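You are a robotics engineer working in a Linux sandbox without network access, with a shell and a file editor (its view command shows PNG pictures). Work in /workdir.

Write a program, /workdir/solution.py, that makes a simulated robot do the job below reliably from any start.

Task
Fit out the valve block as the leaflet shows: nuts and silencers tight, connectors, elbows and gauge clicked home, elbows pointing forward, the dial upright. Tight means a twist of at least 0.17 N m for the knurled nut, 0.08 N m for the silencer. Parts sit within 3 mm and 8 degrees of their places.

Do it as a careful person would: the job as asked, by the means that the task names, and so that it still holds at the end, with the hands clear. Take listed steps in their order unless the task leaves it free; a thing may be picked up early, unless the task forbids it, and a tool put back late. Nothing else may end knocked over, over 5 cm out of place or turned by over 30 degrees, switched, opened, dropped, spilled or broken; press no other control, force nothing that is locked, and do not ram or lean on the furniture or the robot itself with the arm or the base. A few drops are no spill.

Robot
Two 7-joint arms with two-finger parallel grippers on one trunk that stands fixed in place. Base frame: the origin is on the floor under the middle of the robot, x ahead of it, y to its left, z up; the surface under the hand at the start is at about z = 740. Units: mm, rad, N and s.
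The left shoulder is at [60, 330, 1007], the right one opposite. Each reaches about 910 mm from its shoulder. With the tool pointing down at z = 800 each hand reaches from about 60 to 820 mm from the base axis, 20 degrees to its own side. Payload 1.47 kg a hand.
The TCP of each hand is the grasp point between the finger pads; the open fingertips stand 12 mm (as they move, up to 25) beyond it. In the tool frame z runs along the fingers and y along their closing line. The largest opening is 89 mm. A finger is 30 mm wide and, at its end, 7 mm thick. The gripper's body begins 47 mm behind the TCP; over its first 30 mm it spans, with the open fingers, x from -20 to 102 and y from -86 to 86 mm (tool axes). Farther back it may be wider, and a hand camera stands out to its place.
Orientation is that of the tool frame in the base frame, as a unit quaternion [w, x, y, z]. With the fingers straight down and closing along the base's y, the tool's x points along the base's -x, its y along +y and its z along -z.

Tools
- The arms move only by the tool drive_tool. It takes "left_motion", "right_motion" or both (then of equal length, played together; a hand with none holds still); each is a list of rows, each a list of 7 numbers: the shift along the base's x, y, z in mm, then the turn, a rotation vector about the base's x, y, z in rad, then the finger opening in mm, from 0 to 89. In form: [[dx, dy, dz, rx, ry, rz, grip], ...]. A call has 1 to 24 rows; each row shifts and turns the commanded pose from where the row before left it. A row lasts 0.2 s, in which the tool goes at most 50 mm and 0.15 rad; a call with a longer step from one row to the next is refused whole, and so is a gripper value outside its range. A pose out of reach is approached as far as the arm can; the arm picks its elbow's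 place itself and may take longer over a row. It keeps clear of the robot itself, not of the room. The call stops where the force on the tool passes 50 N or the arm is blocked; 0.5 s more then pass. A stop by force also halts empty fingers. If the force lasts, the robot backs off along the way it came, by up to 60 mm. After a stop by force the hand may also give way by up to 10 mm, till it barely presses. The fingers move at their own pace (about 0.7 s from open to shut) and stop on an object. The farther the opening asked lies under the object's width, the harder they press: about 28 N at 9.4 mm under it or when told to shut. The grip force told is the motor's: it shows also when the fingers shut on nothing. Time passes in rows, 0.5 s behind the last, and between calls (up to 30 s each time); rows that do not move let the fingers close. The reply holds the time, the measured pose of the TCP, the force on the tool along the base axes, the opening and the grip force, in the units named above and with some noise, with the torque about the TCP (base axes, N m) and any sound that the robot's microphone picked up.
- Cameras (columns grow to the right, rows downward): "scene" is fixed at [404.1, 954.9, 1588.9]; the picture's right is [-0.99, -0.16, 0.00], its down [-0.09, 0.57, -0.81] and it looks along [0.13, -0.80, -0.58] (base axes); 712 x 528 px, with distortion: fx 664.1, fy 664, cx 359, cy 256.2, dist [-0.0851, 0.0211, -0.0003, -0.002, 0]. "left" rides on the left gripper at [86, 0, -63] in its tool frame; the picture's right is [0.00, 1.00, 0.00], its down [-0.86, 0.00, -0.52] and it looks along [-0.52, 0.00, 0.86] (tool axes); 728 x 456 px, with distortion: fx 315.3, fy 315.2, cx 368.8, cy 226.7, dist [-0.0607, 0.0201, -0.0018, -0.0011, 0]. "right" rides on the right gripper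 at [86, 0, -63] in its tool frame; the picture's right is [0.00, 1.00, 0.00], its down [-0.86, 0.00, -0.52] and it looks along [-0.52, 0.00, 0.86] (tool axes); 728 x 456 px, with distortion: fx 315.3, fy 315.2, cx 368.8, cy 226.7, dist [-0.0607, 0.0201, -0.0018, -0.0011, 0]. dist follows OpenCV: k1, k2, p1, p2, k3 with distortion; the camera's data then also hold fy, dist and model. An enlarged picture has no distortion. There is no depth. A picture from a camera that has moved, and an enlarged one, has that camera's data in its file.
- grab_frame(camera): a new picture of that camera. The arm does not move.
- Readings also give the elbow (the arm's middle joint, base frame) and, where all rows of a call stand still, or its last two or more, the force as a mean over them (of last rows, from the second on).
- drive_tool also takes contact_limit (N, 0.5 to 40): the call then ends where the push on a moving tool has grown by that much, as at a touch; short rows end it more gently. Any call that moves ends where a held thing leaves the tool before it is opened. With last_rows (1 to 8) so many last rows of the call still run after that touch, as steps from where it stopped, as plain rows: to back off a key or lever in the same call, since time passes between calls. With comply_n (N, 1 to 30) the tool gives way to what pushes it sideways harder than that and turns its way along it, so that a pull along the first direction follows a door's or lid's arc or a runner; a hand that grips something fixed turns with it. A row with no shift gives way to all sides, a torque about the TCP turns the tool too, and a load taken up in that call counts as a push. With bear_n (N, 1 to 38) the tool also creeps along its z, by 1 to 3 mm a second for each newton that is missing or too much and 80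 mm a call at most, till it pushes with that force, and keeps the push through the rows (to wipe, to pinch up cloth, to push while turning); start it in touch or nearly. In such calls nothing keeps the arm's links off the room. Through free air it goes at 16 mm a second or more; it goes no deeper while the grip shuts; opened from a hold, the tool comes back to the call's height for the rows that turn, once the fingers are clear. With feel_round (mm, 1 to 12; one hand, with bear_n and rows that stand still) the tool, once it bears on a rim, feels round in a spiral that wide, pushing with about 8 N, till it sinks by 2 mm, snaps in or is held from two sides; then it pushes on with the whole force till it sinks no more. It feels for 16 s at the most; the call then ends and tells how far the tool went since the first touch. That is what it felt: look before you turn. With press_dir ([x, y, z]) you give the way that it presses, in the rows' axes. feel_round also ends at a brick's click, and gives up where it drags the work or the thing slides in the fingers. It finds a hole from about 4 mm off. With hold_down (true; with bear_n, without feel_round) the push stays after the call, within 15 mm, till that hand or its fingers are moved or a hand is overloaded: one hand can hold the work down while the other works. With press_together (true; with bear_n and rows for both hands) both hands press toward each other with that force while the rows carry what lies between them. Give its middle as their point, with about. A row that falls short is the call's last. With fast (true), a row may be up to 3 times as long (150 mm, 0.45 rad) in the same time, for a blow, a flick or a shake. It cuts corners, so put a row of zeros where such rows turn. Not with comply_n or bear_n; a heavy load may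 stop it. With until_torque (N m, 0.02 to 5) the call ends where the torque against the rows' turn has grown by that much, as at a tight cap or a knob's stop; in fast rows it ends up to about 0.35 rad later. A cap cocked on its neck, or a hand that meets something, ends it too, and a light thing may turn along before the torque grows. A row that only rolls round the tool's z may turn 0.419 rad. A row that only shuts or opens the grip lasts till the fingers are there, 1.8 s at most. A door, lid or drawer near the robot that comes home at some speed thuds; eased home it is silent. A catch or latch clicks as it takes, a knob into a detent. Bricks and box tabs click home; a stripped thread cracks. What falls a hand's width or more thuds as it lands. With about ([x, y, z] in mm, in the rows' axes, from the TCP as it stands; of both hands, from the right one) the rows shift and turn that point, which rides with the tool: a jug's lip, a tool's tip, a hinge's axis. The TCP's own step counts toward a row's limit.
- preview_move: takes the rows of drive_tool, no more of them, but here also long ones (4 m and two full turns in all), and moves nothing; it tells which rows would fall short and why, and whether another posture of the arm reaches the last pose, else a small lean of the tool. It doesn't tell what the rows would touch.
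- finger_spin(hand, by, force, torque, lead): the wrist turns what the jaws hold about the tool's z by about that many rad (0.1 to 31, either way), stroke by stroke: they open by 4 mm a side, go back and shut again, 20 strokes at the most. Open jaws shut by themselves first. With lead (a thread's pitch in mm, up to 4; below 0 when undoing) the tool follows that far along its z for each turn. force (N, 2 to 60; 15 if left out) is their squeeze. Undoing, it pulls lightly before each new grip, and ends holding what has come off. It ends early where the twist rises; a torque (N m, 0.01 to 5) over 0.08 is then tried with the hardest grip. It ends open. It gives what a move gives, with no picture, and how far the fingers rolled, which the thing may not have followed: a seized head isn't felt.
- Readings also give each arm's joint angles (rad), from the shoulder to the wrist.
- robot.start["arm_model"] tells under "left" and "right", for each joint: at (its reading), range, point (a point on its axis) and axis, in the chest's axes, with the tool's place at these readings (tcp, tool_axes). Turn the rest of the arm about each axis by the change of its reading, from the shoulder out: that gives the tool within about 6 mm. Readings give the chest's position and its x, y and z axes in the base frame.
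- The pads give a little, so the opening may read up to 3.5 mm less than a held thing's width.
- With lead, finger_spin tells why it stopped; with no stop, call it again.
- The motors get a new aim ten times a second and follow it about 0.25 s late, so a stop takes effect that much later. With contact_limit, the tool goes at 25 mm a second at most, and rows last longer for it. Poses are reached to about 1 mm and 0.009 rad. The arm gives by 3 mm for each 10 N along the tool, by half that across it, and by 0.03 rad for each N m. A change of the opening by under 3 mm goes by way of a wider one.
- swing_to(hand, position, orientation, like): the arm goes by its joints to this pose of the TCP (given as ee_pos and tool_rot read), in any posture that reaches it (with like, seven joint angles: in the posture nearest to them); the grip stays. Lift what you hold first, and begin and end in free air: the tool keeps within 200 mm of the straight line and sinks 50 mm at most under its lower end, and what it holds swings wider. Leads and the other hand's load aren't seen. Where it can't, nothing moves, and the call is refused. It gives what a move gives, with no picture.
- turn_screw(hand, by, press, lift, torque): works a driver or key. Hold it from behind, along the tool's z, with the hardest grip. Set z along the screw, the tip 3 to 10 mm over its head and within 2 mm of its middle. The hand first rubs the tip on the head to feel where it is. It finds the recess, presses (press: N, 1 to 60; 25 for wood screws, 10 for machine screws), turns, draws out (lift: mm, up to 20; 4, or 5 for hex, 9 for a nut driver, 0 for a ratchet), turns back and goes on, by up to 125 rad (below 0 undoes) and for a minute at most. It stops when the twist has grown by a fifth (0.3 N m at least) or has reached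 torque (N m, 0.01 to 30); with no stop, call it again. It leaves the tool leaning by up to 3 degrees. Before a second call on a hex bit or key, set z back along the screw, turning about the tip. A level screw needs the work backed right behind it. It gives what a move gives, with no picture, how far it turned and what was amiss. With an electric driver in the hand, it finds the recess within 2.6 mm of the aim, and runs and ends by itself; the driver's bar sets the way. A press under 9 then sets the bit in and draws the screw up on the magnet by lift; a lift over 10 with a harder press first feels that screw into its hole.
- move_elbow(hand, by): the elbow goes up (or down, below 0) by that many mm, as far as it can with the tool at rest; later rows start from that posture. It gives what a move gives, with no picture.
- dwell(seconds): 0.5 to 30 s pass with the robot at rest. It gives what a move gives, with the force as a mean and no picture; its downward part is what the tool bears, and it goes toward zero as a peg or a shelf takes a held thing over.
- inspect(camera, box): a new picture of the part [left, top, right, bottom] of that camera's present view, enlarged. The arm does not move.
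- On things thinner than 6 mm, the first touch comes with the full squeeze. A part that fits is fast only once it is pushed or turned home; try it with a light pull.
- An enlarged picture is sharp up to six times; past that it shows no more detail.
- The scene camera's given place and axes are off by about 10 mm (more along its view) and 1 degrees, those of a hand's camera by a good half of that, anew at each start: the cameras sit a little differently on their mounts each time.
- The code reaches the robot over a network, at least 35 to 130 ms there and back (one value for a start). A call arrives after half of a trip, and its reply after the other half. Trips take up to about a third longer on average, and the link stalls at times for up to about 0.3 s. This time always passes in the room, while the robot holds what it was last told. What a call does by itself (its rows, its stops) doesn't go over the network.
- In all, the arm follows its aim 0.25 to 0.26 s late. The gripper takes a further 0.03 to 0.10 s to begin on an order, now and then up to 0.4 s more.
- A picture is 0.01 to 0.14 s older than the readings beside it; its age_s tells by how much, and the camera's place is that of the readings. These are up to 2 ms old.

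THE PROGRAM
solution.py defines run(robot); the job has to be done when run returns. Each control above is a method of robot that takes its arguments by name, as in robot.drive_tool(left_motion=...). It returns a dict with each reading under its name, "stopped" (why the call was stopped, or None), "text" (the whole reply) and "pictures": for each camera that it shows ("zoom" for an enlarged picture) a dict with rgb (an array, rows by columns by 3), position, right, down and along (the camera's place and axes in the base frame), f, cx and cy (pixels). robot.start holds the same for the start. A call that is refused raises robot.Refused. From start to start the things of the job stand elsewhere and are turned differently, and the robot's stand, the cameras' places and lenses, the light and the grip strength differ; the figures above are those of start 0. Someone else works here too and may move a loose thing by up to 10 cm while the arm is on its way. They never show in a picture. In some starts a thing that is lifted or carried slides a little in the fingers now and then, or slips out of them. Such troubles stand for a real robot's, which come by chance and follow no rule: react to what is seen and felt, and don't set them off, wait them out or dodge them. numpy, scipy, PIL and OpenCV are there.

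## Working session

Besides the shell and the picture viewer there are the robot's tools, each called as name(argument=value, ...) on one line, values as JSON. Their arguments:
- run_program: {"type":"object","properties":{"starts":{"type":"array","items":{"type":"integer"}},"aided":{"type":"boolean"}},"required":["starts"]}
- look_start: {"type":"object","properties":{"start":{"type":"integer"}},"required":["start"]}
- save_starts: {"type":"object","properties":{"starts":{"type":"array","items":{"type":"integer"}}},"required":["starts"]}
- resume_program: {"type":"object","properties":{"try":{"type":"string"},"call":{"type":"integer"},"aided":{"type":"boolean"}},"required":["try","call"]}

Start 0 reads:
t: 0.0
left_ee_pos: [380.8, 91.8, 1110.1]
left_tool_rot: [0.0, 0.0, 1.0, 0.0]
left_contact_force: [-0.4, 0.2, 0.1]
left_ft_torque: [0.02, 0.02, -0.02]
left_width: 88.7
left_finger_force: 0.1
left_joint angles: [0.862, -0.262, -0.188, 1.897, -0.049, 1.501, -2.457]
left_elbow: [51.3, 355.5, 1304.8]
right_ee_pos: [398.4, -235.5, 1036.1]
right_tool_rot: [0.0, 0.0, 1.0, 0.0]
right_contact_force: [0.2, 0.3, -0.1]
right_ft_torque: [-0.01, -0.01, 0.01]
right_width: 89.0
right_finger_force: 0.1
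right_joint angles: [0.934, -0.517, -0.529, 2.253, -0.258, 1.353, -2.62]
right_elbow: [20.3, -430.2, 1283.6]
chest position: [-0.1, 0.1, 1006.9]
chest axes: [[1.0, 0.0, 0.0], [0.0, 1.0, 0.0], [0.0, 0.0, 1.0]]
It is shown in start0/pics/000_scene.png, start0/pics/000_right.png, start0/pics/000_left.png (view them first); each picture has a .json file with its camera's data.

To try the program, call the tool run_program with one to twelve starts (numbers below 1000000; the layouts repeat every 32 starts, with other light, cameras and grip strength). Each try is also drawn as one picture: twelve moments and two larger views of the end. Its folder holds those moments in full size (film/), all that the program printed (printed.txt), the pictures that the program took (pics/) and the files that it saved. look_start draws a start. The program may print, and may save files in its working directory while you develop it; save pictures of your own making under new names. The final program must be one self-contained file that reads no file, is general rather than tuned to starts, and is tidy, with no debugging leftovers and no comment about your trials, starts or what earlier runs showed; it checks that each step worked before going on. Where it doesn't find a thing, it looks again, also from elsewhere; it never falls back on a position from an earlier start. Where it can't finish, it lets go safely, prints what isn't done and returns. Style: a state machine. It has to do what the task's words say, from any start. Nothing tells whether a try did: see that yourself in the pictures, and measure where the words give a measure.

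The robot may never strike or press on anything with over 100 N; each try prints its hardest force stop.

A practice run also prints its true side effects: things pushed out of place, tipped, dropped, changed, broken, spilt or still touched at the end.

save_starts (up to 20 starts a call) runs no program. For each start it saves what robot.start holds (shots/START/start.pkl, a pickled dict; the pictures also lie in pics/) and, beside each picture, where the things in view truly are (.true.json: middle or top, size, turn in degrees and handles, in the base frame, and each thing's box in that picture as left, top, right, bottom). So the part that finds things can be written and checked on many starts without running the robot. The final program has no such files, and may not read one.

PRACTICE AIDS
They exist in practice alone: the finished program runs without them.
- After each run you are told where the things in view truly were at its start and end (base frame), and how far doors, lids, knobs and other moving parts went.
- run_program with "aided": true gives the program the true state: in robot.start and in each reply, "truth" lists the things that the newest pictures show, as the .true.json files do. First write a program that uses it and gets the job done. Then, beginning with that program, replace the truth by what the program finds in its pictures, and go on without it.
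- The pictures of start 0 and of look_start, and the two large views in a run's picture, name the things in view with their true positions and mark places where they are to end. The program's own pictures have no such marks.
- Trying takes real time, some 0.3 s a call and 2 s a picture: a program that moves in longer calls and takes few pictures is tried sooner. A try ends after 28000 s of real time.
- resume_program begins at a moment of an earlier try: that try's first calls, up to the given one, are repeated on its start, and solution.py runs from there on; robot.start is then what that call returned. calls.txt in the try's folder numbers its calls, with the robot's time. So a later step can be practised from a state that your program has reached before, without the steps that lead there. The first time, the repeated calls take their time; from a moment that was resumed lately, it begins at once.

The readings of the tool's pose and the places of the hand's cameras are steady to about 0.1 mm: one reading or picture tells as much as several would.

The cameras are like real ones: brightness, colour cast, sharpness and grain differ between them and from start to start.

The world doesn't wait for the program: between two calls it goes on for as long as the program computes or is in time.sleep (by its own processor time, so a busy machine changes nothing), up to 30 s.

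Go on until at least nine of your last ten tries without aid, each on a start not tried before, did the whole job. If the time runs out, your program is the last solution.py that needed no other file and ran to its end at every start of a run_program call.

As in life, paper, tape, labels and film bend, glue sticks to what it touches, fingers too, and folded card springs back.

```bash
cd /workdir; ls -laR . | head -50; cat start0/pics/*.json; nproc; free -g; python3 -c "import cv2, scipy, numpy; print(cv2.__version__, scipy.__version__, numpy.__version__)"
```

```text
.:
total 16
drwxr-xr-x  4 agent agent 4096 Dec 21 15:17 .
drwxr-xr-x 22 root  root  4096 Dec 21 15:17 ..
drwxr-xr-x  2 agent agent 4096 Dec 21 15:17 pics
drwxr-xr-x  3 agent agent 4096 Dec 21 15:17 start0

./pics:
total 8
drwxr-xr-x 2 agent agent 4096 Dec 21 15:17 .
drwxr-xr-x 4 agent agent 4096 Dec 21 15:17 ..

./start0:
total 12
drwxr-xr-x 3 agent agent 4096 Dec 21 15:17 .
drwxr-xr-x 4 agent agent 4096 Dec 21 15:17 ..
drwxr-xr-x 2 agent agent 4096 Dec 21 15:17 pics

./start0/pics:
total 1264
drwxr-xr-x 2 agent agent   4096 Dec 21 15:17 .
drwxr-xr-x 3 agent agent   4096 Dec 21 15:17 ..
-rw-r--r-- 1 agent agent    273 Jan  1  1970 000_left.json
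-rw-r--r-- 1 agent agent 401409 Jan  1  1970 000_left.png
-rw-r--r-- 1 agent agent    272 Jan  1  1970 000_right.json
-rw-r--r-- 1 agent agent 387570 Jan  1  1970 000_right.png
-rw-r--r-- 1 agent agent    275 Jan  1  1970 000_scene.json
-rw-r--r-- 1 agent agent 475481 Jan  1  1970 000_scene.png
{"position": [294.7, 91.9, 1173.1], "right": [0.0002, 1.0, -0.0016], "down": [0.8559, 0.0006, 0.5171], "along": [0.5171, -0.0016, -0.8559], "f": 315.3, "cx": 368.8, "cy": 226.7, "fy": 315.2, "dist": [-0.0607, 0.0201, -0.0018, -0.0011, 0], "model": "radial", "age_s": 0.021}{"position": [311.8, -235.1, 1099.4], "right": [0.0, 1.0, -0.0017], "down": [0.8562, 0.0009, 0.5165], "along": [0.5165, -0.0015, -0.8562], "f": 315.3, "cx": 368.8, "cy": 226.7, "fy": 315.2, "dist": [-0.0607, 0.0201, -0.0018, -0.0011, 0], "model": "radial", "age_s": 0.042}{"position": [404.1, 954.9, 1588.9], "right": [-0.9873, -0.159, 0.0], "down": [-0.0922, 0.5723, -0.8148], "along": [0.1296, -0.8045, -0.5797], "f": 664.1, "cx": 359.0, "cy": 256.2, "fy": 664.0, "dist": [-0.0851, 0.0211, -0.0003, -0.002, 0], "model": "radial", "age_s": 0.076}2
               total        used        free      shared  buff/cache   available
Mem:               3           0           3           0           0           3
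Swap:              0           0           0
4.12.0 1.16.1 2.3.5
```

View /workdir/start0/pics/000_scene.png

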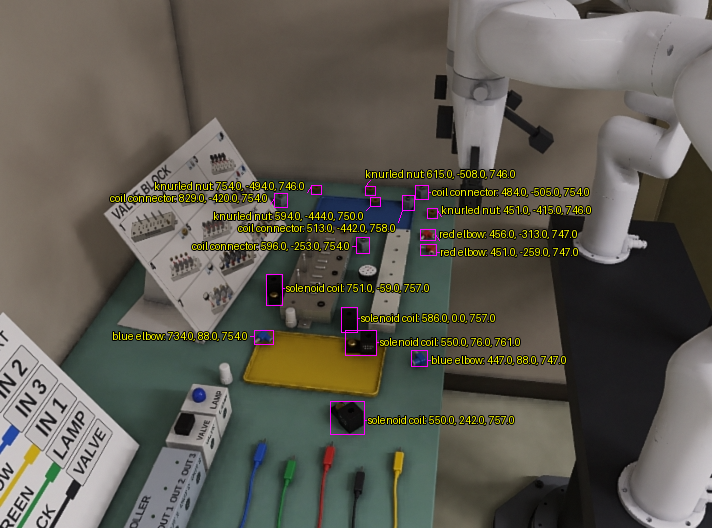

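View /workdir/start0/pics/000_right.png

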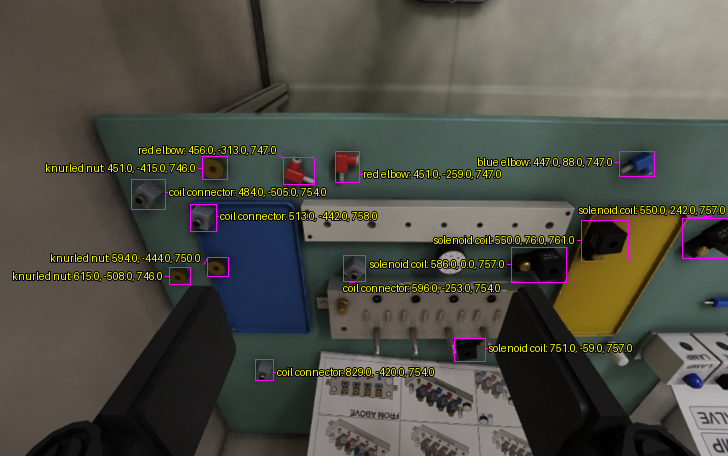

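View /workdir/start0/pics/000_left.png

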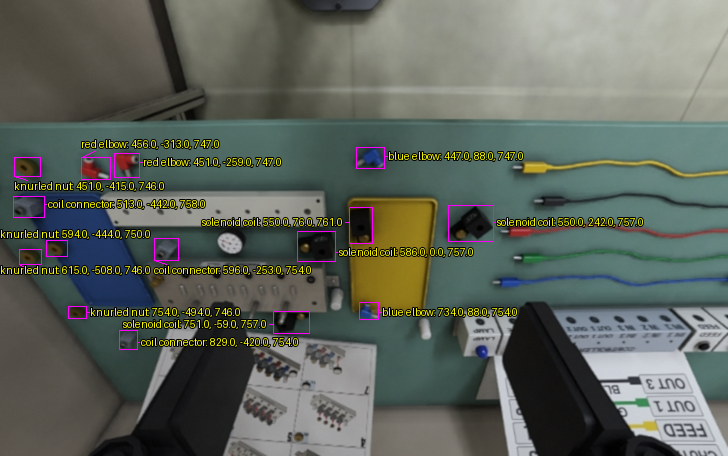

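save_starts(starts=[0,1,2,3,4,5,6,7,8,9,10,11,12,13,14,15])

```text
shots/0: start.pkl, pics/000_scene.true.json, pics/000_right.true.json, pics/000_left.true.json
shots/1: start.pkl, pics/000_scene.true.json, pics/000_right.true.json, pics/000_left.true.json
shots/2: start.pkl, pics/000_scene.true.json, pics/000_right.true.json, pics/000_left.true.json
shots/3: start.pkl, pics/000_scene.true.json, pics/000_right.true.json, pics/000_left.true.json
shots/4: start.pkl, pics/000_scene.true.json, pics/000_right.true.json, pics/000_left.true.json
shots/5: start.pkl, pics/000_scene.true.json, pics/000_right.true.json, pics/000_left.true.json
shots/6: start.pkl, pics/000_scene.true.json, pics/000_right.true.json, pics/000_left.true.json
shots/7: start.pkl, pics/000_scene.true.json, pics/000_right.true.json, pics/000_left.true.json
shots/8: start.pkl, pics/000_scene.true.json, pics/000_right.true.json, pics/000_left.true.json
shots/9: start.pkl, pics/000_scene.true.json, pics/000_right.true.json, pics/000_left.true.json
shots/10: start.pkl, pics/000_scene.true.json, pics/000_right.true.json, pics/000_left.true.json
shots/11: start.pkl, pics/000_scene.true.json, pics/000_right.true.json, pics/000_left.true.json
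shots/12: start.pkl, pics/000_scene.true.json, pics/000_right.true.json, pics/000_left.true.json
shots/13: start.pkl, pics/000_scene.true.json, pics/000_right.true.json, pics/000_left.true.json
shots/14: start.pkl, pics/000_scene.true.json, pics/000_right.true.json, pics/000_left.true.json
shots/15: start.pkl, pics/000_scene.true.json, pics/000_right.true.json, pics/000_left.true.json
```

look_start(start=1)

```text
t: 0.0
left_ee_pos: [389.5, 40.6, 1052.3]
left_tool_rot: [0.0, -0.001, 1.0, 0.0]
left_contact_force: [0.1, 0.7, -1.5]
left_ft_torque: [0.03, 0.0, -0.01]
left_width: 89.0
left_finger_force: 0.0
left_joint angles: [0.578, -0.14, 0.133, 1.948, 0.019, 1.333, -2.436]
left_elbow: [64.0, 319.4, 1305.6]
right_ee_pos: [448.3, -468.0, 1042.5]
right_tool_rot: [0.001, -0.001, 1.0, 0.0]
right_contact_force: [0.9, -0.1, 0.5]
right_ft_torque: [-0.01, 0.03, 0.01]
right_width: 88.7
right_finger_force: 0.1
right_joint angles: [-1.21, -0.326, 0.75, 2.058, 0.227, 1.332, 2.601]
right_elbow: [72.1, -262.8, 1297.3]
chest position: [0.2, -0.3, 1006.8]
chest axes: [[1.0, 0.0004, 0.0], [-0.0004, 1.0, 0.0], [0.0, 0.0, 1.0]]
pictures: runs/002_start1/pics/000_scene.png, runs/002_start1/pics/000_right.png, runs/002_start1/pics/000_left.png
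```

```bash
cd /workdir; ls shots/0 shots/0/pics; cat shots/0/pics/000_right.true.json; echo; cat shots/0/pics/000_scene.true.json; python3 -c "
import pickle
d=pickle.load(open('shots/0/start.pkl','rb'))
for k,v in d.items():
    if k!='pictures': print(k, v)
for k,v in d['pictures'].items(): print(k, {a:(b if a!='rgb' else b.shape) for a,b in v.items()})
"
```

```text
shots/0:
pics
start.pkl

shots/0/pics:
000_left.json
000_left.png
000_left.true.json
000_right.json
000_right.png
000_right.true.json
000_scene.json
000_scene.png
000_scene.true.json
{"time_s": 0.0, "things": [{"name": "solenoid coil", "centre": [550.0, 242.0, 757.0], "size": [30.0, 57.0, 34.0], "yaw": 46.0, "tilt": 0, "foot_top_z": [740.0, 774.0], "box": [682, 218, 740, 258]}, {"name": "solenoid coil", "centre": [751.0, -59.0, 757.0], "size": [30.0, 57.0, 34.0], "yaw": -166.0, "tilt": 0, "foot_top_z": [740.0, 774.0], "box": [454, 338, 485, 361]}, {"name": "solenoid coil", "centre": [550.0, 76.0, 761.0], "size": [30.0, 57.0, 34.0], "yaw": 97.0, "tilt": 0, "foot_top_z": [744.0, 778.0], "box": [581, 220, 628, 261]}, {"name": "solenoid coil", "centre": [586.0, 0.0, 757.0], "size": [30.0, 57.0, 34.0], "yaw": 10.0, "tilt": 0, "foot_top_z": [740.0, 774.0], "box": [511, 247, 566, 282]}, {"name": "knurled nut", "centre": [594.0, -444.0, 750.0], "size": [25.0, 24.0, 13.0], "yaw": -141.0, "tilt": 0, "foot_top_z": [744.0, 757.0], "box": [207, 257, 228, 276]}, {"name": "coil connector", "centre": [596.0, -253.0, 754.0], "size": [22.0, 22.0, 29.0], "yaw": 47.0, "tilt": 0, "foot_top_z": [740.0, 769.0], "box": [343, 255, 365, 281]}, {"name": "blue elbow", "centre": [447.0, 88.0, 747.0], "size": [14.0, 27.0, 35.0], "yaw": -148.0, "tilt": 90, "foot_top_z": [740.0, 754.0], "box": [619, 151, 654, 176]}, {"name": "knurled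 nut", "centre": [451.0, -415.0, 746.0], "size": [25.0, 24.0, 13.0], "yaw": 151.0, "tilt": 0, "foot_top_z": [740.0, 753.0], "box": [202, 156, 227, 179]}, {"name": "coil connector", "centre": [513.0, -442.0, 758.0], "size": [22.0, 22.0, 29.0], "yaw": -109.0, "tilt": 0, "foot_top_z": [744.0, 773.0], "box": [190, 204, 216, 231]}, {"name": "red elbow", "centre": [456.0, -313.0, 747.0], "size": [14.0, 27.0, 35.0], "yaw": -25.0, "tilt": 90, "foot_top_z": [740.0, 754.0], "box": [283, 157, 314, 184]}, {"name": "knurled nut", "centre": [754.0, -494.0, 746.0], "size": [25.0, 24.0, 13.0], "yaw": -137.0, "tilt": 0, "foot_top_z": [740.0, 753.0]}, {"name": "coil connector", "centre": [829.0, -420.0, 754.0], "size": [22.0, 22.0, 29.0], "yaw": 65.0, "tilt": 0, "foot_top_z": [740.0, 769.0], "box": [255, 359, 273, 380]}, {"name": "blue elbow", "centre": [734.0, 88.0, 754.0], "size": [14.0, 27.0, 35.0], "yaw": 0.0, "tilt": 97, "foot_top_z": [742.0, 767.0]}, {"name": "knurled nut", "centre": [615.0, -508.0, 746.0], "size": [25.0, 24.0, 13.0], "yaw": -115.0, "tilt": 0, "foot_top_z": [740.0, 753.0], "box": [169, 267, 190, 284]}, {"name": "coil connector", "centre": [484.0, -505.0, 754.0], "size": [22.0, 22.0, 29.0], "yaw": -135.0, "tilt": 0, "foot_top_z": [740.0, 769.0], "box": [131, 179, 165, 209]}, {"name": "red elbow", "centre": [451.0, -259.0, 747.0], "size": [14.0, 27.0, 35.0], "yaw": -93.0, "tilt": 90, "foot_top_z": [740.0, 754.0], "box": [335, 151, 359, 182]}]}
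{"time_s": 0.0, "things": [{"name": "solenoid coil", "centre": [550.0, 242.0, 757.0], "size": [30.0, 57.0, 34.0], "yaw": 46.0, "tilt": 0, "foot_top_z": [740.0, 774.0], "box": [330, 401, 364, 434]}, {"name": "solenoid coil", "centre": [751.0, -59.0, 757.0], "size": [30.0, 57.0, 34.0], "yaw": -166.0, "tilt": 0, "foot_top_z": [740.0, 774.0], "box": [266, 274, 282, 305]}, {"name": "solenoid coil", "centre": [550.0, 76.0, 761.0], "size": [30.0, 57.0, 34.0], "yaw": 97.0, "tilt": 0, "foot_top_z": [744.0, 778.0], "box": [345, 330, 376, 355]}, {"name": "solenoid coil", "centre": [586.0, 0.0, 757.0], "size": [30.0, 57.0, 34.0], "yaw": 10.0, "tilt": 0, "foot_top_z": [740.0, 774.0], "box": [341, 307, 357, 332]}, {"name": "knurled nut", "centre": [594.0, -444.0, 750.0], "size": [25.0, 24.0, 13.0], "yaw": -141.0, "tilt": 0, "foot_top_z": [744.0, 757.0], "box": [370, 197, 380, 206]}, {"name": "coil connector", "centre": [596.0, -253.0, 754.0], "size": [22.0, 22.0, 29.0], "yaw": 47.0, "tilt": 0, "foot_top_z": [740.0, 769.0], "box": [356, 237, 369, 253]}, {"name": "blue elbow", "centre": [447.0, 88.0, 747.0], "size": [14.0, 27.0, 35.0], "yaw": -148.0, "tilt": 90, "foot_top_z": [740.0, 754.0], "box": [411, 350, 427, 366]}, {"name": "knurled nut", "centre": [451.0, -415.0, 746.0], "size": [25.0, 24.0, 13.0], "yaw": 151.0, "tilt": 0, "foot_top_z": [740.0, 753.0], "box": [427, 208, 437, 218]}, {"name": "coil connector", "centre": [513.0, -442.0, 758.0], "size": [22.0, 22.0, 29.0], "yaw": -109.0, "tilt": 0, "foot_top_z": [744.0, 773.0], "box": [402, 195, 414, 210]}, {"name": "red elbow", "centre": [456.0, -313.0, 747.0], "size": [14.0, 27.0, 35.0], "yaw": -25.0, "tilt": 90, "foot_top_z": [740.0, 754.0], "box": [420, 229, 435, 240]}, {"name": "knurled nut", "centre": [754.0, -494.0, 746.0], "size":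 [25.0, 24.0, 13.0], "yaw": -137.0, "tilt": 0, "foot_top_z": [740.0, 753.0], "box": [311, 185, 321, 194]}, {"name": "coil connector", "centre": [829.0, -420.0, 754.0], "size": [22.0, 22.0, 29.0], "yaw": 65.0, "tilt": 0, "foot_top_z": [740.0, 769.0], "box": [274, 193, 287, 207]}, {"name": "blue elbow", "centre": [734.0, 88.0, 754.0], "size": [14.0, 27.0, 35.0], "yaw": 0.0, "tilt": 97, "foot_top_z": [742.0, 767.0], "box": [254, 330, 273, 344]}, {"name": "knurled nut", "centre": [615.0, -508.0, 746.0], "size": [25.0, 24.0, 13.0], "yaw": -115.0, "tilt": 0, "foot_top_z": [740.0, 753.0], "box": [365, 186, 375, 195]}, {"name": "coil connector", "centre": [484.0, -505.0, 754.0], "size": [22.0, 22.0, 29.0], "yaw": -135.0, "tilt": 0, "foot_top_z": [740.0, 769.0], "box": [415, 185, 428, 199]}, {"name": "red elbow", "centre": [451.0, -259.0, 747.0], "size": [14.0, 27.0, 35.0], "yaw": -93.0, "tilt": 90, "foot_top_z": [740.0, 754.0], "box": [420, 244, 436, 255]}]}stopped None
text t: 0.0
left_ee_pos: [380.8, 91.8, 1110.1]
left_tool_rot: [0.0, 0.0, 1.0, 0.0]
left_contact_force: [-0.4, 0.2, 0.1]
left_ft_torque: [0.02, 0.02, -0.02]
left_width: 88.7
left_finger_force: 0.1
left_joint angles: [0.862, -0.262, -0.188, 1.897, -0.049, 1.501, -2.457]
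left_elbow: [51.3, 355.5, 1304.8]
right_ee_pos: [398.4, -235.5, 1036.1]
right_tool_rot: [0.0, 0.0, 1.0, 0.0]
right_contact_force: [0.2, 0.3, -0.1]
right_ft_torque: [-0.01, -0.01, 0.01]
right_width: 89.0
right_finger_force: 0.1
right_joint angles: [0.934, -0.517, -0.529, 2.253, -0.258, 1.353, -2.62]
right_elbow: [20.3, -430.2, 1283.6]
chest position: [-0.1, 0.1, 1006.9]
chest axes: [[1.0, 0.0, 0.0], [0.0, 1.0, 0.0], [0.0, 0.0, 1.0]]
t 0.0
left_ee_pos [380.8, 91.8, 1110.1]
left_tool_rot [0.0, 0.0, 1.0, 0.0]
left_contact_force [-0.4, 0.2, 0.1]
left_ft_torque [0.02, 0.02, -0.02]
left_width 88.7
left_finger_force 0.1
left_joint angles [0.862, -0.262, -0.188, 1.897, -0.049, 1.501, -2.457]
left_elbow [51.3, 355.5, 1304.8]
right_ee_pos [398.4, -235.5, 1036.1]
right_tool_rot [0.0, 0.0, 1.0, 0.0]
right_contact_force [0.2, 0.3, -0.1]
right_ft_torque [-0.01, -0.01, 0.01]
right_width 89.0
right_finger_force 0.1
right_joint angles [0.934, -0.517, -0.529, 2.253, -0.258, 1.353, -2.62]
right_elbow [20.3, -430.2, 1283.6]
chest position [-0.1, 0.1, 1006.9]
chest axes [[1.0, 0.0, 0.0], [0.0, 1.0, 0.0], [0.0, 0.0, 1.0]]
arm_model {'left': {'at': [0.86272, -0.26215, -0.18797, 1.8977, -0.04887, 1.50168, -2.45725], 'range': [[-3.05433, 3.05433], [-2.02458, 2.05949], [-3.05433, 3.05433], [-0.05236, 3.15905], [-3.05433, 3.05433], [-1.65806, 3.10669], [-3.05433, 3.05433]], 'point': [[60.0, 330.0, 0.0], [60.0, 330.0, 0.0], [10.6, 387.7, 283.0], [50.5, 356.2, 296.4], [321.7, 139.8, 350.0], [321.7, 139.8, 350.0], [380.6, 91.7, 253.0]], 'axis': [[0.0, 0.0, -1.0], [0.7596, 0.6504, 0.0], [0.1686, -0.1969, -0.9658], [0.6289, 0.776, -0.0484], [-0.773, 0.6307, 0.069], [0.6322, 0.7748, 0.0003], [-0.0003, -0.0002, 1.0]], 'slides': [False, False, False, False, False, False, False], 'tcp': [380.7, 91.7, 103.2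], 'tool_axes': [[-1.0, 0.0, -0.0003], [0.0, 1.0, 0.0002], [0.0003, 0.0002, -1.0]]}, 'right': {'at': [0.93445, -0.51697, -0.52953, 2.25287, -0.25866, 1.35228, -2.62044], 'range': [[-3.05433, 3.05433], [-2.02458, 2.05949], [-3.05433, 3.05433], [-0.05236, 3.15905], [-3.05433, 3.05433], [-1.65806, 3.10669], [-3.05433, 3.05433]], 'point': [[60.0, -330.0, 0.0], [60.0, -330.0, 0.0], [-26.1, -446.5, 254.7], [18.7, -430.6, 277.1], [332.6, -273.2, 276.0], [332.6, -273.2, 276.0], [398.5, -235.4, 179.0]], 'axis': [[0.0, 0.0, 1.0], [-0.8043, 0.5943, 0.0], [-0.2937, -0.3976, 0.8693], [-0.4332, 0.866, 0.2497], [0.8467, 0.486, -0.2168], [-0.4978, 0.8673, 0.0001], [0.0, 0.0, -1.0]], 'slides': [False, False, False, False, False, False, False], 'tcp': [398.5, -235.4, 29.2], 'tool_axes': [[-1.0, 0.0, 0.0], [0.0, 1.0, 0.0], [0.0, 0.0, -1.0]]}}
scene {'position': array([ 404.1,  954.9, 1588.9]), 'right': array([-0.9873, -0.159 ,  0.    ]), 'down': array([-0.0922,  0.5723, -0.8148]), 'along': array([ 0.1296, -0.8045, -0.5797]), 'f': 664.1, 'cx': 359.0, 'cy': 256.2, 'fy': 664.0, 'dist': array([-0.0851,  0.0211, -0.0003, -0.002 ,  0.    ]), 'model': 'radial', 'age_s': 0.076, 'rgb': (528, 712, 3)}
right {'position': array([ 311.8, -235.1, 1099.4]), 'right': array([ 0.    ,  1.    , -0.0017]), 'down': array([0.8562, 0.0009, 0.5165]), 'along': array([ 0.5165, -0.0015, -0.8562]), 'f': 315.3, 'cx': 368.8, 'cy': 226.7, 'fy': 315.2, 'dist': array([-0.0607,  0.0201, -0.0018, -0.0011,  0.    ]), 'model': 'radial', 'age_s': 0.042, 'rgb': (456, 728, 3)}
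left {'position': array([ 294.7,   91.9, 1173.1]), 'right': array([ 2.0e-04,  1.0e+00, -1.6e-03]), 'down': array([8.559e-01, 6.000e-04, 5.171e-01]), 'along': array([ 0.5171, -0.0016, -0.8559]), 'f': 315.3, 'cx': 368.8, 'cy': 226.7, 'fy': 315.2, 'dist': array([-0.0607,  0.0201, -0.0018, -0.0011,  0.    ]), 'model': 'radial', 'age_s': 0.021, 'rgb': (456, 728, 3)}
```

View /workdir/runs/002_start1/pics/000_scene.png

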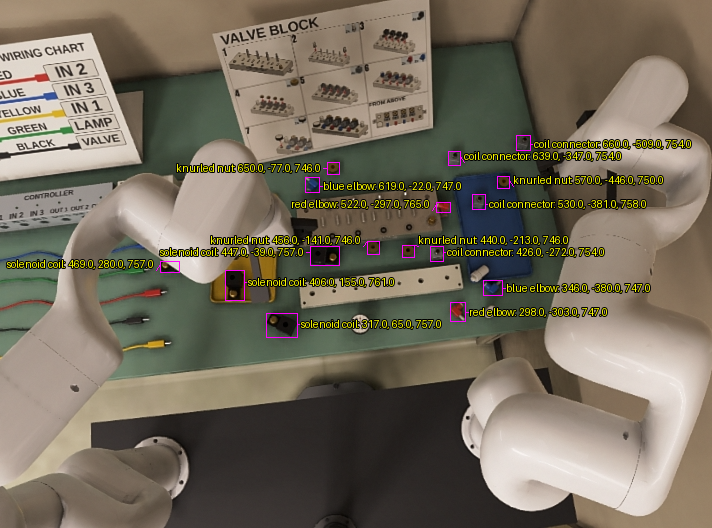

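View /workdir/runs/002_start1/pics/000_right.png

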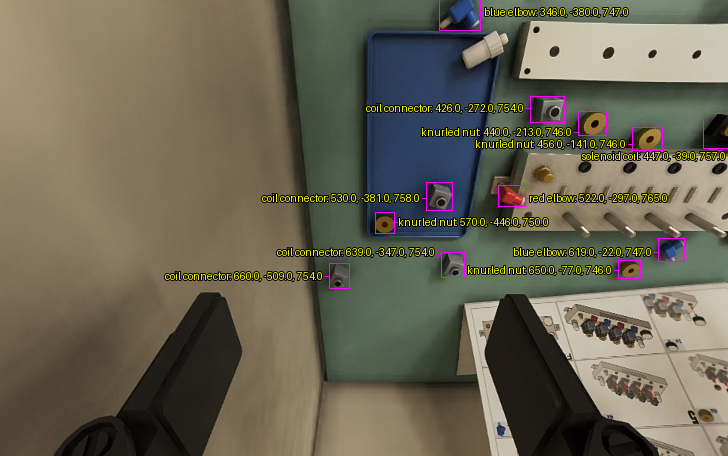

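```bash
cd /workdir; cat > solution.py <<'EOF'
import numpy as np
def run(robot):
    r = robot.inspect(camera="scene", box=[205, 0, 445, 165])
    print(r["text"])
    for box in ([215,20,300,85],[285,12,370,75],[355,0,440,62],[228,68,312,125],[296,58,378,112],[360,48,440,105],[240,108,325,160],[303,98,385,150],[362,88,440,140]):
        r = robot.inspect(camera="scene", box=box)
    print({k:(v if k!='rgb' else v.shape) for k,v in r["pictures"]["zoom"].items()})
    print(r.keys())
    print(r.get("truth"))
    print(robot.start.get("truth"))
    print([a for a in dir(robot)])
EOF
```

```text
(no output)
```

run_program(starts=[1], aided=true)

```text
start 1: the program ran to its end; ended at 1 s after 10 calls; force stops 0; side effects: none; picture: runs/003_start1/film.png
truly, at the start (base frame, mm): solenoid coil middle [317.0, 65.0, 757.0], turned 149.0 degrees; solenoid coil middle [469.0, 280.0, 757.0], turned 180.0 degrees; solenoid coil middle [447.0, -39.0, 757.0], turned -13.0 degrees; solenoid coil middle [406.0, 155.0, 761.0], turned -98.0 degrees; knurled nut middle [456.0, -141.0, 746.0], turned -123.0 degrees; coil connector middle [530.0, -381.0, 758.0], turned 164.0 degrees; blue elbow middle [346.0, -380.0, 747.0], turned -141.0 degrees; knurled nut middle [570.0, -446.0, 750.0], turned 78.0 degrees; coil connector middle [660.0, -509.0, 754.0], turned -26.0 degrees; red elbow middle [298.0, -303.0, 747.0], turned 126.0 degrees; knurled nut middle [650.0, -77.0, 746.0], turned -177.0 degrees; coil connector middle [426.0, -272.0, 754.0], turned 4.0 degrees; blue elbow middle [619.0, -22.0, 747.0], turned -49.0 degrees; knurled nut middle [440.0, -213.0, 746.0], turned 171.0 degrees; coil connector middle [639.0, -347.0, 754.0], turned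 -16.0 degrees; red elbow middle [522.0, -297.0, 765.0], turned 161.0 degrees
truly, at the end (base frame, mm): solenoid coil middle [317.0, 65.0, 757.0], turned 149.0 degrees; solenoid coil middle [469.0, 280.0, 757.0], turned 180.0 degrees; solenoid coil middle [447.0, -39.0, 757.0], turned -13.0 degrees; solenoid coil middle [406.0, 155.0, 761.0], turned -98.0 degrees; knurled nut middle [456.0, -141.0, 746.0], turned -123.0 degrees; coil connector middle [530.0, -381.0, 758.0], turned 164.0 degrees; blue elbow middle [346.0, -380.0, 747.0], turned -141.0 degrees; knurled nut middle [570.0, -446.0, 750.0], turned 78.0 degrees; coil connector middle [660.0, -509.0, 754.0], turned -26.0 degrees; red elbow middle [298.0, -303.0, 747.0], turned 126.0 degrees; knurled nut middle [650.0, -77.0, 746.0], turned -177.0 degrees; coil connector middle [426.0, -272.0, 754.0], turned 4.0 degrees; blue elbow middle [619.0, -22.0, 747.0], turned -49.0 degrees; knurled nut middle [440.0, -213.0, 746.0], turned 171.0 degrees; coil connector middle [639.0, -347.0, 754.0], turned -16.0 degrees; red elbow middle [522.0, -297.0, 765.0], turned 161.0 degrees
.0, 'tilt': 0, 'foot_top_z': [740.0, 774.0]}, {'name': 'solenoid coil', 'centre': [447.0, -39.0, 757.0], 'size': [30.0, 57.0, 34.0], 'yaw': -13.0, 'tilt': 0, 'foot_top_z': [740.0, 774.0]}, {'name': 'solenoid coil', 'centre': [406.0, 155.0, 761.0], 'size': [30.0, 57.0, 34.0], 'yaw': -98.0, 'tilt': 0, 'foot_top_z': [744.0, 778.0]}, {'name': 'knurled nut', 'centre': [456.0, -141.0, 746.0], 'size': [25.0, 24.0, 13.0], 'yaw': -123.0, 'tilt': 0, 'foot_top_z': [740.0, 753.0]}, {'name': 'coil connector', 'centre': [530.0, -381.0, 758.0], 'size': [22.0, 22.0, 29.0], 'yaw': 164.0, 'tilt': 0, 'foot_top_z': [744.0, 773.0]}, {'name': 'blue elbow',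 'centre': [346.0, -380.0, 747.0], 'size': [14.0, 27.0, 35.0], 'yaw': -141.0, 'tilt': 90, 'foot_top_z': [740.0, 754.0]}, {'name': 'knurled nut', 'centre': [570.0, -446.0, 750.0], 'size': [25.0, 24.0, 13.0], 'yaw': 78.0, 'tilt': 0, 'foot_top_z': [744.0, 757.0]}, {'name': 'coil connector', 'centre': [660.0, -509.0, 754.0], 'size': [22.0, 22.0, 29.0], 'yaw': -26.0, 'tilt': 0, 'foot_top_z': [740.0, 769.0]}, {'name': 'red elbow', 'centre': [298.0, -303.0, 747.0], 'size': [14.0, 27.0, 35.0], 'yaw': 126.0, 'tilt': 90, 'foot_top_z': [740.0, 754.0]}, {'name': 'knurled nut', 'centre': [650.0, -77.0, 746.0], 'size': [25.0, 24.0, 13.0], 'yaw': -177.0, 'tilt': 0, 'foot_top_z': [740.0, 753.0]}, {'name': 'coil connector', 'centre': [426.0, -272.0, 754.0], 'size': [22.0, 22.0, 29.0], 'yaw': 4.0, 'tilt': 0, 'foot_top_z': [740.0, 769.0]}, {'name': 'blue elbow', 'centre': [619.0, -22.0, 747.0], 'size': [14.0, 27.0, 35.0], 'yaw': -49.0, 'tilt': 90, 'foot_top_z': [740.0, 754.0]}, {'name': 'knurled nut', 'centre': [440.0, -213.0, 746.0], 'size': [25.0, 24.0, 13.0], 'yaw': 171.0, 'tilt': 0, 'foot_top_z': [740.0, 753.0]}, {'name': 'coil connector', 'centre': [639.0, -347.0, 754.0], 'size': [22.0, 22.0, 29.0], 'yaw': -16.0, 'tilt': 0, 'foot_top_z': [740.0, 769.0]}, {'name': 'red elbow', 'centre': [522.0, -297.0, 765.0], 'size': [14.0, 27.0, 35.0], 'yaw': 161.0, 'tilt': 6, 'foot_top_z': [746.0, 784.0]}]
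['Refused', '__class__', '__delattr__', '__dict__', '__dir__', '__doc__', '__eq__', '__firstlineno__', '__format__', '__ge__', '__getattr__', '__getattribute__', '__getstate__', '__gt__', '__hash__', '__init__', '__init_subclass__', '__le__', '__lt__', '__module__', '__ne__', '__new__', '__reduce__', '__reduce_ex__', '__repr__', '__setattr__', '__sizeof__', '__static_attributes__', '__str__', '__subclasshook__', '__weakref__', '_answer', '_n', 'start']
```

```bash
cd /workdir; ls -R runs/003_start1; head -c 2500 runs/003_start1/printed.txt; cat runs/003_start1/calls.txt
```

```text
runs/003_start1:
calls.txt
film
film.png
pics
printed.txt
solution.py

runs/003_start1/film:
00_0s.png
01_0s.png
02_0s.png
03_0s.png
04_0s.png
05_0s.png
06_1s.png
07_1s.png
08_1s.png
09_1s.png
10_1s.png
11_1s.png

runs/003_start1/pics:
000_left.json
000_left.png
000_right.json
000_right.png
000_scene.json
000_scene.png
001_zoom.json
001_zoom.png
002_zoom.json
002_zoom.png
003_zoom.json
003_zoom.png
004_zoom.json
004_zoom.png
005_zoom.json
005_zoom.png
006_zoom.json
006_zoom.png
007_zoom.json
007_zoom.png
008_zoom.json
008_zoom.png
009_zoom.json
009_zoom.png
010_zoom.json
010_zoom.png
2.90 times; it has an f, cx and cy of its own
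{'position': array([ 112.4,  -71.3, 1858.8]), 'right': array([-0.1283, -0.9917,  0.    ]), 'down': array([-0.9522,  0.1232, -0.2796]), 'along': array([ 0.2772, -0.0359, -0.9601]), 'f': 4927.5, 'cx': -28.2, 'cy': 1556.8, 'age_s': 0.068, 'rgb': (526, 712, 3)}
dict_keys(['stopped', 'text', '9.03 times; it has an f, cx and cy of its own', 'truth', 'pictures'])
[{'name': 'solenoid coil', 'centre': [317.0, 65.0, 757.0], 'size': [30.0, 57.0, 34.0], 'yaw': 149.0, 'tilt': 0, 'foot_top_z': [740.0, 774.0]}, {'name': 'solenoid coil', 'centre': [469.0, 280.0, 757.0], 'size': [30.0, 57.0, 34.0], 'yaw': 180.0, 'tilt': 0, 'foot_top_z': [740.0, 774.0]}, {'name': 'solenoid coil', 'centre': [447.0, -39.0, 757.0], 'size': [30.0, 57.0, 34.0], 'yaw': -13.0, 'tilt': 0, 'foot_top_z': [740.0, 774.0]}, {'name': 'solenoid coil', 'centre': [406.0, 155.0, 761.0], 'size': [30.0, 57.0, 34.0], 'yaw': -98.0, 'tilt': 0, 'foot_top_z': [744.0, 778.0]}, {'name': 'knurled nut', 'centre': [456.0, -141.0, 746.0], 'size': [25.0, 24.0, 13.0], 'yaw': -123.0, 'tilt': 0, 'foot_top_z': [740.0, 753.0]}, {'name': 'coil connector', 'centre': [530.0, -381.0, 758.0], 'size': [22.0, 22.0, 29.0], 'yaw': 164.0, 'tilt': 0, 'foot_top_z': [744.0, 773.0]}, {'name': 'blue elbow', 'centre': [346.0, -380.0, 747.0], 'size': [14.0, 27.0, 35.0], 'yaw': -141.0, 'tilt': 90, 'foot_top_z': [740.0, 754.0]}, {'name': 'knurled nut', 'centre': [570.0, -446.0, 750.0], 'size': [25.0, 24.0, 13.0], 'yaw': 78.0, 'tilt': 0, 'foot_top_z': [744.0, 757.0]}, {'name': 'coil connector', 'centre': [660.0, -509.0, 754.0], 'size': [22.0, 22.0, 29.0], 'yaw': -26.0, 'tilt': 0, 'foot_top_z': [740.0, 769.0]}, {'name': 'red elbow', 'centre': [298.0, -303.0, 747.0], 'size': [14.0, 27.0, 35.0], 'yaw': 126.0, 'tilt': 90, 'foot_top_z': [740.0, 754.0]}, {'name': 'knurled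 nut', 'centre': [650.0, -77.0, 746.0], 'size': [25.0, 24.0, 13.0], 'yaw': -177.0, 'tilt': 0, 'foot_top_z': [740.0, 753.0]}, {'name': 'coil connector', 'centre': [426.0, -272.0, 754.0], 'size': [22.0, 22.0, 29.0], 'yaw': 4.0, 'tilt': 0, 'foot_top_z': [740.0, 769.0]}, {'name': 'blue elbow', 'centre': [619.0, -22.0, 747.0], 'size': [14.0, 27.0, 35.0], 'yaw': -49.0, 'tilt': 90, 'foot_top_z': [740.0, 754.0]}, {'name': 'knurled nut', 'centre': [440.0, -213.0, 746.0], 'size': [25.0, 24.0, 13.0], 'yaw': 171.0, 'tilt': 0, 'foot_top_z': [740.0, 753.0]}, {'name': 'coil connector', 'centre': [639.0, -347.0, 754.0], 'size': [22.0, 22.0, 29.0], 'yaw': -1 0.1 s inspect
2 0.2 s inspect
3 0.3 s inspect
4 0.4 s inspect
5 0.5 s inspect
6 0.6 s inspect
7 0.7 s inspect
8 0.8 s inspect
9 0.9 s inspect
10 1.0 s inspect
```

View /workdir/runs/003_start1/pics/001_zoom.png

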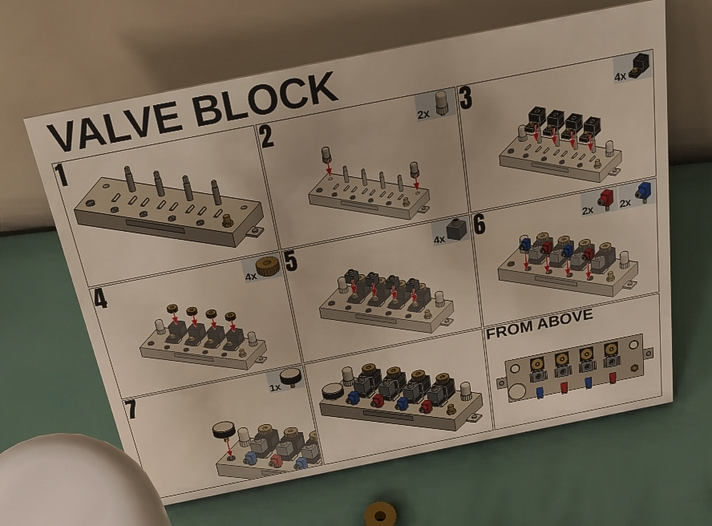

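```bash
cd /workdir; mkdir -p tmp; cat > mont.py <<'EOF'
import sys, numpy as np
from PIL import Image, ImageDraw
def mont(files, out, cols=3, w=None, label=True):
    ims=[Image.open(f).convert('RGB') if isinstance(f,str) else Image.fromarray(f) for f in files]
    if w: ims=[i.resize((w,int(i.height*w/i.width)),Image.LANCZOS) for i in ims]
    W=max(i.width for i in ims);H=max(i.height for i in ims)
    rows=(len(ims)+cols-1)//cols
    M=Image.new('RGB',(W*cols,H*rows))
    d=ImageDraw.Draw(M)
    for k,i in enumerate(ims):
        M.paste(i,((k%cols)*W,(k//cols)*H))
        if label:
            t=files[k].split('/')[-1] if isinstance(files[k],str) else str(k)
            d.text(((k%cols)*W+3,(k//cols)*H+3),t,fill=(255,255,0))
    M.save(out)
if __name__=='__main__':
    mont(sys.argv[4:],sys.argv[1],int(sys.argv[2]),int(sys.argv[3]) or None)
EOF
python3 mont.py tmp/m.png 3 600 runs/003_start1/pics/00[2-9]_zoom.png runs/003_start1/pics/010_zoom.png
```

```text
(no output)
```

View /workdir/tmp/m.png

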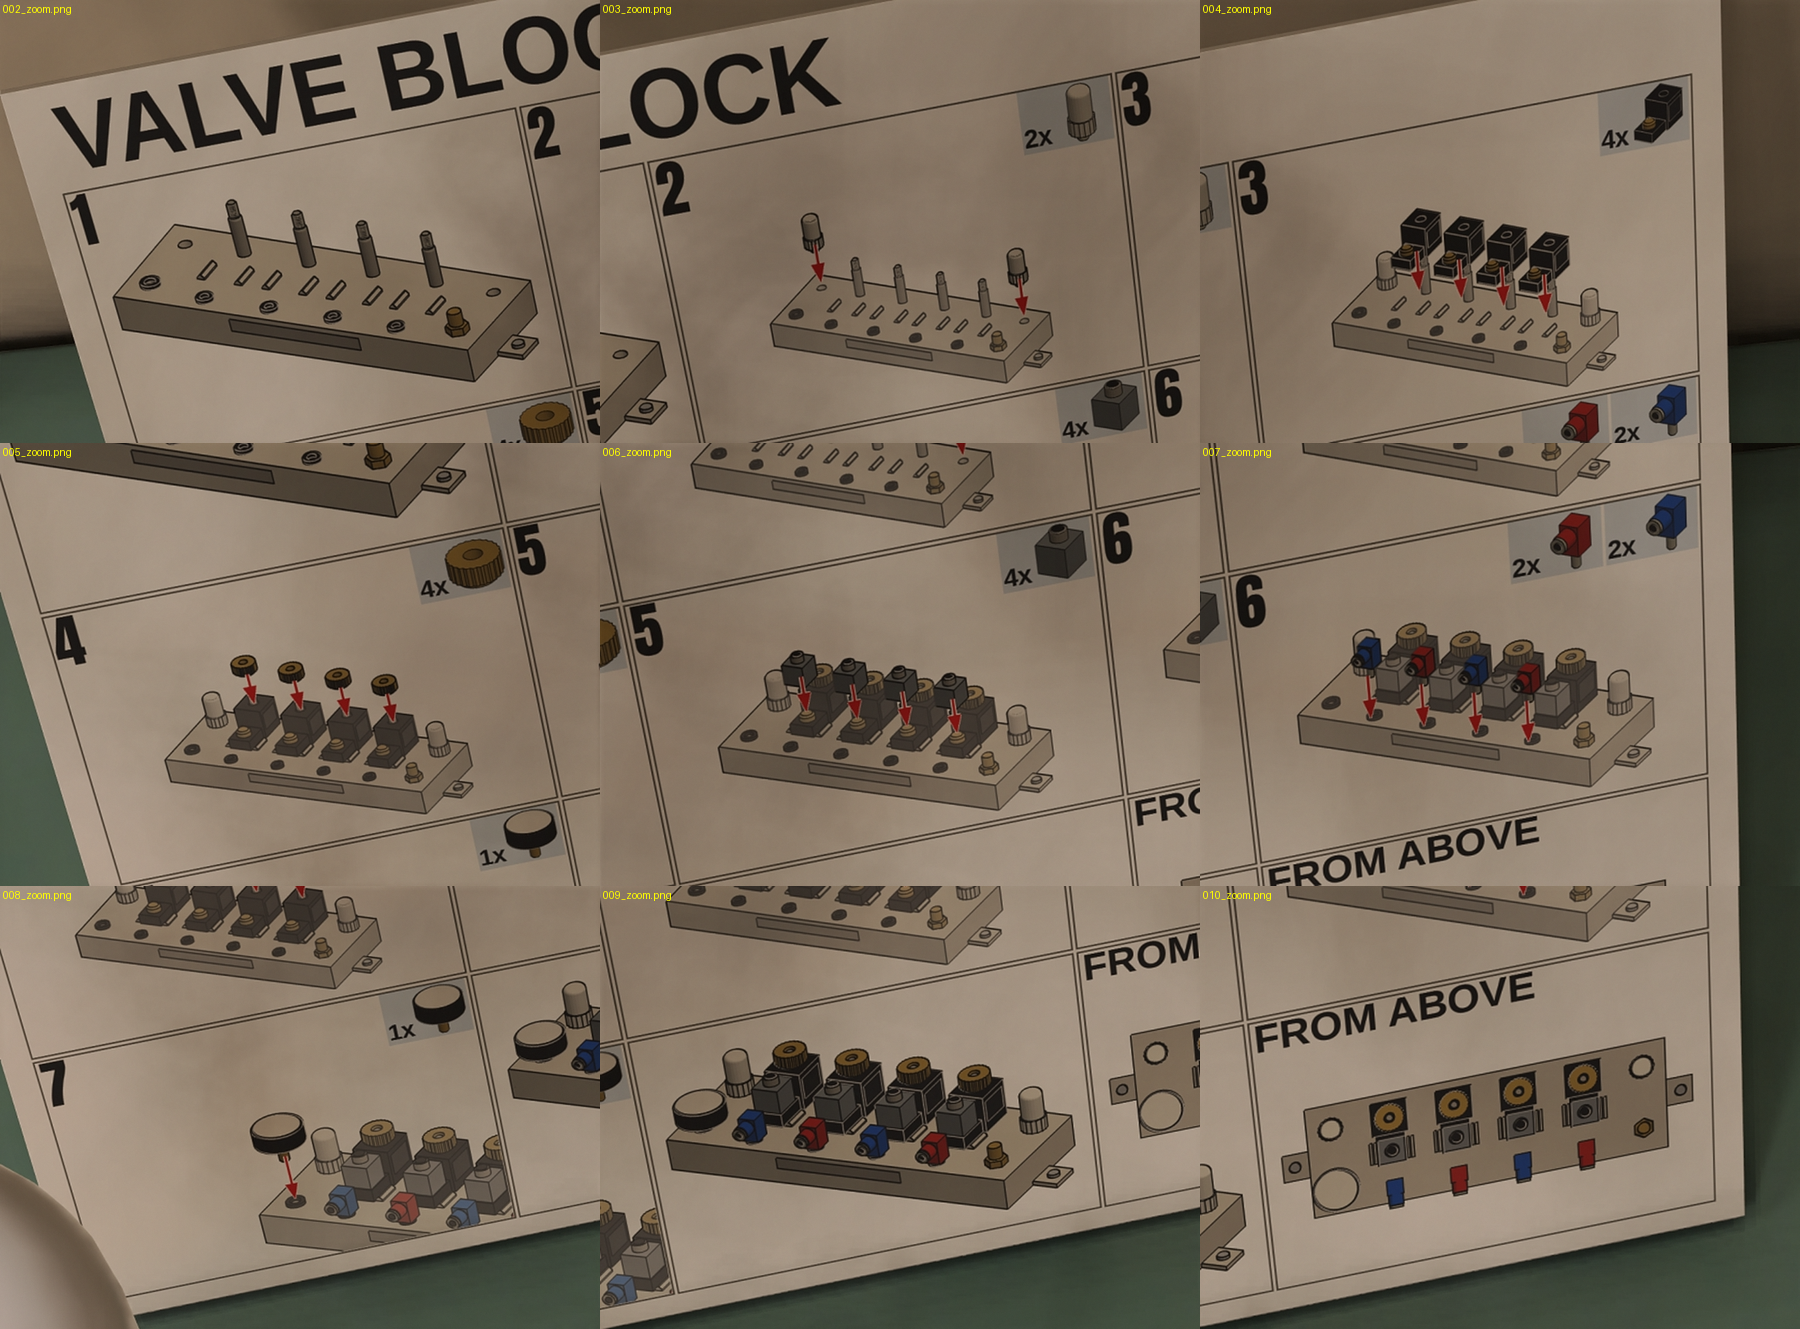

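```bash
cd /workdir; cat > tmp/a.py <<'EOF'
import pickle, sys
sys.path.insert(0,'.')
from mont import mont
for cam in ['scene','right','left']:
    for h in range(2):
        ims=[pickle.load(open(f'shots/{s}/start.pkl','rb'))['pictures'][cam]['rgb'] for s in range(h*8,h*8+8)]
        mont(ims,f'tmp/{cam}{h}.png',3)
for s in range(16):
    d=pickle.load(open(f'shots/{s}/start.pkl','rb'))
    print(s,d['left_ee_pos'],d['left_tool_rot'],d['right_ee_pos'],d['right_tool_rot'],d['chest position'],d['pictures']['scene']['position'],d['pictures']['right']['f'],d['pictures']['right']['rgb'].shape)
EOF
python3 tmp/a.py
```

```text
0 [380.8, 91.8, 1110.1] [0.0, 0.0, 1.0, 0.0] [398.4, -235.5, 1036.1] [0.0, 0.0, 1.0, 0.0] [-0.1, 0.1, 1006.9] [ 404.1  954.9 1588.9] 315.3 (456, 728, 3)
1 [389.5, 40.6, 1052.3] [0.0, -0.001, 1.0, 0.0] [448.3, -468.0, 1042.5] [0.001, -0.001, 1.0, 0.0] [0.2, -0.3, 1006.8] [ 112.4  -71.3 1858.8] 315.3 (456, 728, 3)
2 [376.0, 109.4, 1084.2] [0.0, 0.0, 1.0, 0.0] [367.7, -134.8, 1116.2] [0.0, 0.0, 1.0, 0.0] [0.1, -0.1, 1007.0] [ 111.6  616.2 1369.5] 315.3 (456, 728, 3)
3 [463.0, -0.1, 1019.5] [0.0, 0.0, 1.0, 0.0] [471.5, -403.2, 1039.5] [0.0, 0.0, 1.0, 0.0] [-0.0, -0.1, 1006.9] [ 273.5  665.4 1373.7] 315.3 (456, 728, 3)
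4 [503.3, -15.1, 1036.1] [0.0, -0.001, 1.0, 0.0] [438.2, -467.7, 1105.0] [0.0, -0.001, 1.0, 0.0] [0.1, 0.1, 1007.1] [ 234.5  914.2 1554.1] 315.3 (456, 728, 3)
5 [380.9, 91.2, 1113.7] [0.0, 0.0, 1.0, 0.0] [399.6, -282.7, 1051.7] [0.0, 0.0, 1.0, 0.0] [-0.0, -0.0, 1007.0] [ 238.4  703.1 1457.2] 315.3 (456, 728, 3)
6 [437.9, 149.7, 1060.7] [0.0, 0.0, 1.0, 0.0] [421.2, -191.9, 1080.5] [0.0, 0.0, 1.0, 0.0] [0.0, 0.1, 1006.9] [   3.3   68.4 2125.6] 315.3 (456, 728, 3)
7 [462.8, -6.7, 1024.6] [0.0, 0.0, 1.0, 0.0] [372.4, -329.1, 1076.8] [0.0, 0.0, 1.0, 0.0] [-0.2, -0.0, 1007.1] [ 375.5 -343.8 1797.7] 315.3 (456, 728, 3)
8 [462.6, 1.1, 1027.4] [0.0, 0.0, 1.0, 0.0] [431.2, -399.9, 1093.7] [0.0, 0.0, 1.0, 0.0] [0.1, 0.1, 1007.0] [ 374.8  -43.5 1779.9] 315.3 (456, 728, 3)
9 [457.6, 68.9, 1023.0] [0.0, 0.0, 1.0, 0.0] [460.1, -409.1, 1085.8] [0.0, 0.0, 1.0, 0.0] [-0.1, 0.2, 1007.0] [ 255.9 -114.6 1847.5] 315.3 (456, 728, 3)
10 [438.5, 147.6, 1062.2] [0.0, 0.0, 1.0, 0.0] [341.2, -192.4, 1111.1] [0.0, 0.0, 1.0, 0.0] [0.2, 0.1, 1007.0] [ 195.8  584.6 1509.9] 315.3 (456, 728, 3)
11 [528.9, 75.2, 1113.1] [0.002, -0.001, 1.0, -0.001] [440.4, -301.9, 1027.4] [0.0, -0.001, 1.0, 0.0] [-0.0, -0.1, 1006.9] [ 201.   -45.4 1785.8] 315.3 (456, 728, 3)
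12 [460.4, 47.4, 987.9] [0.0, 0.0, 1.0, 0.0] [390.7, -248.4, 1075.0] [0.0, 0.0, 1.0, 0.0] [-0.2, -0.1, 1007.2] [ 420.1 -293.2 1801.2] 315.3 (456, 728, 3)
13 [457.3, 70.3, 1037.6] [0.0, 0.0, 1.0, 0.0] [460.2, -404.1, 1072.7] [0.0, 0.0, 1.0, 0.0] [-0.0, 0.0, 1007.1] [ 304.7 -151.  1837.3] 315.3 (456, 728, 3)
14 [496.3, 84.1, 1058.1] [0.0, 0.0, 1.0, 0.0] [406.1, -392.3, 1048.3] [0.0, 0.0, 1.0, 0.0] [0.2, -0.1, 1007.1] [ 199.6 -187.9 1853.9] 315.3 (456, 728, 3)
15 [462.6, 16.9, 1106.0] [0.0, 0.0, 1.0, 0.0] [456.4, -376.1, 1086.0] [0.0, 0.0, 1.0, 0.0] [-0.1, 0.2, 1007.0] [ 120.4   66.1 2157.5] 315.3 (456, 728, 3)
```

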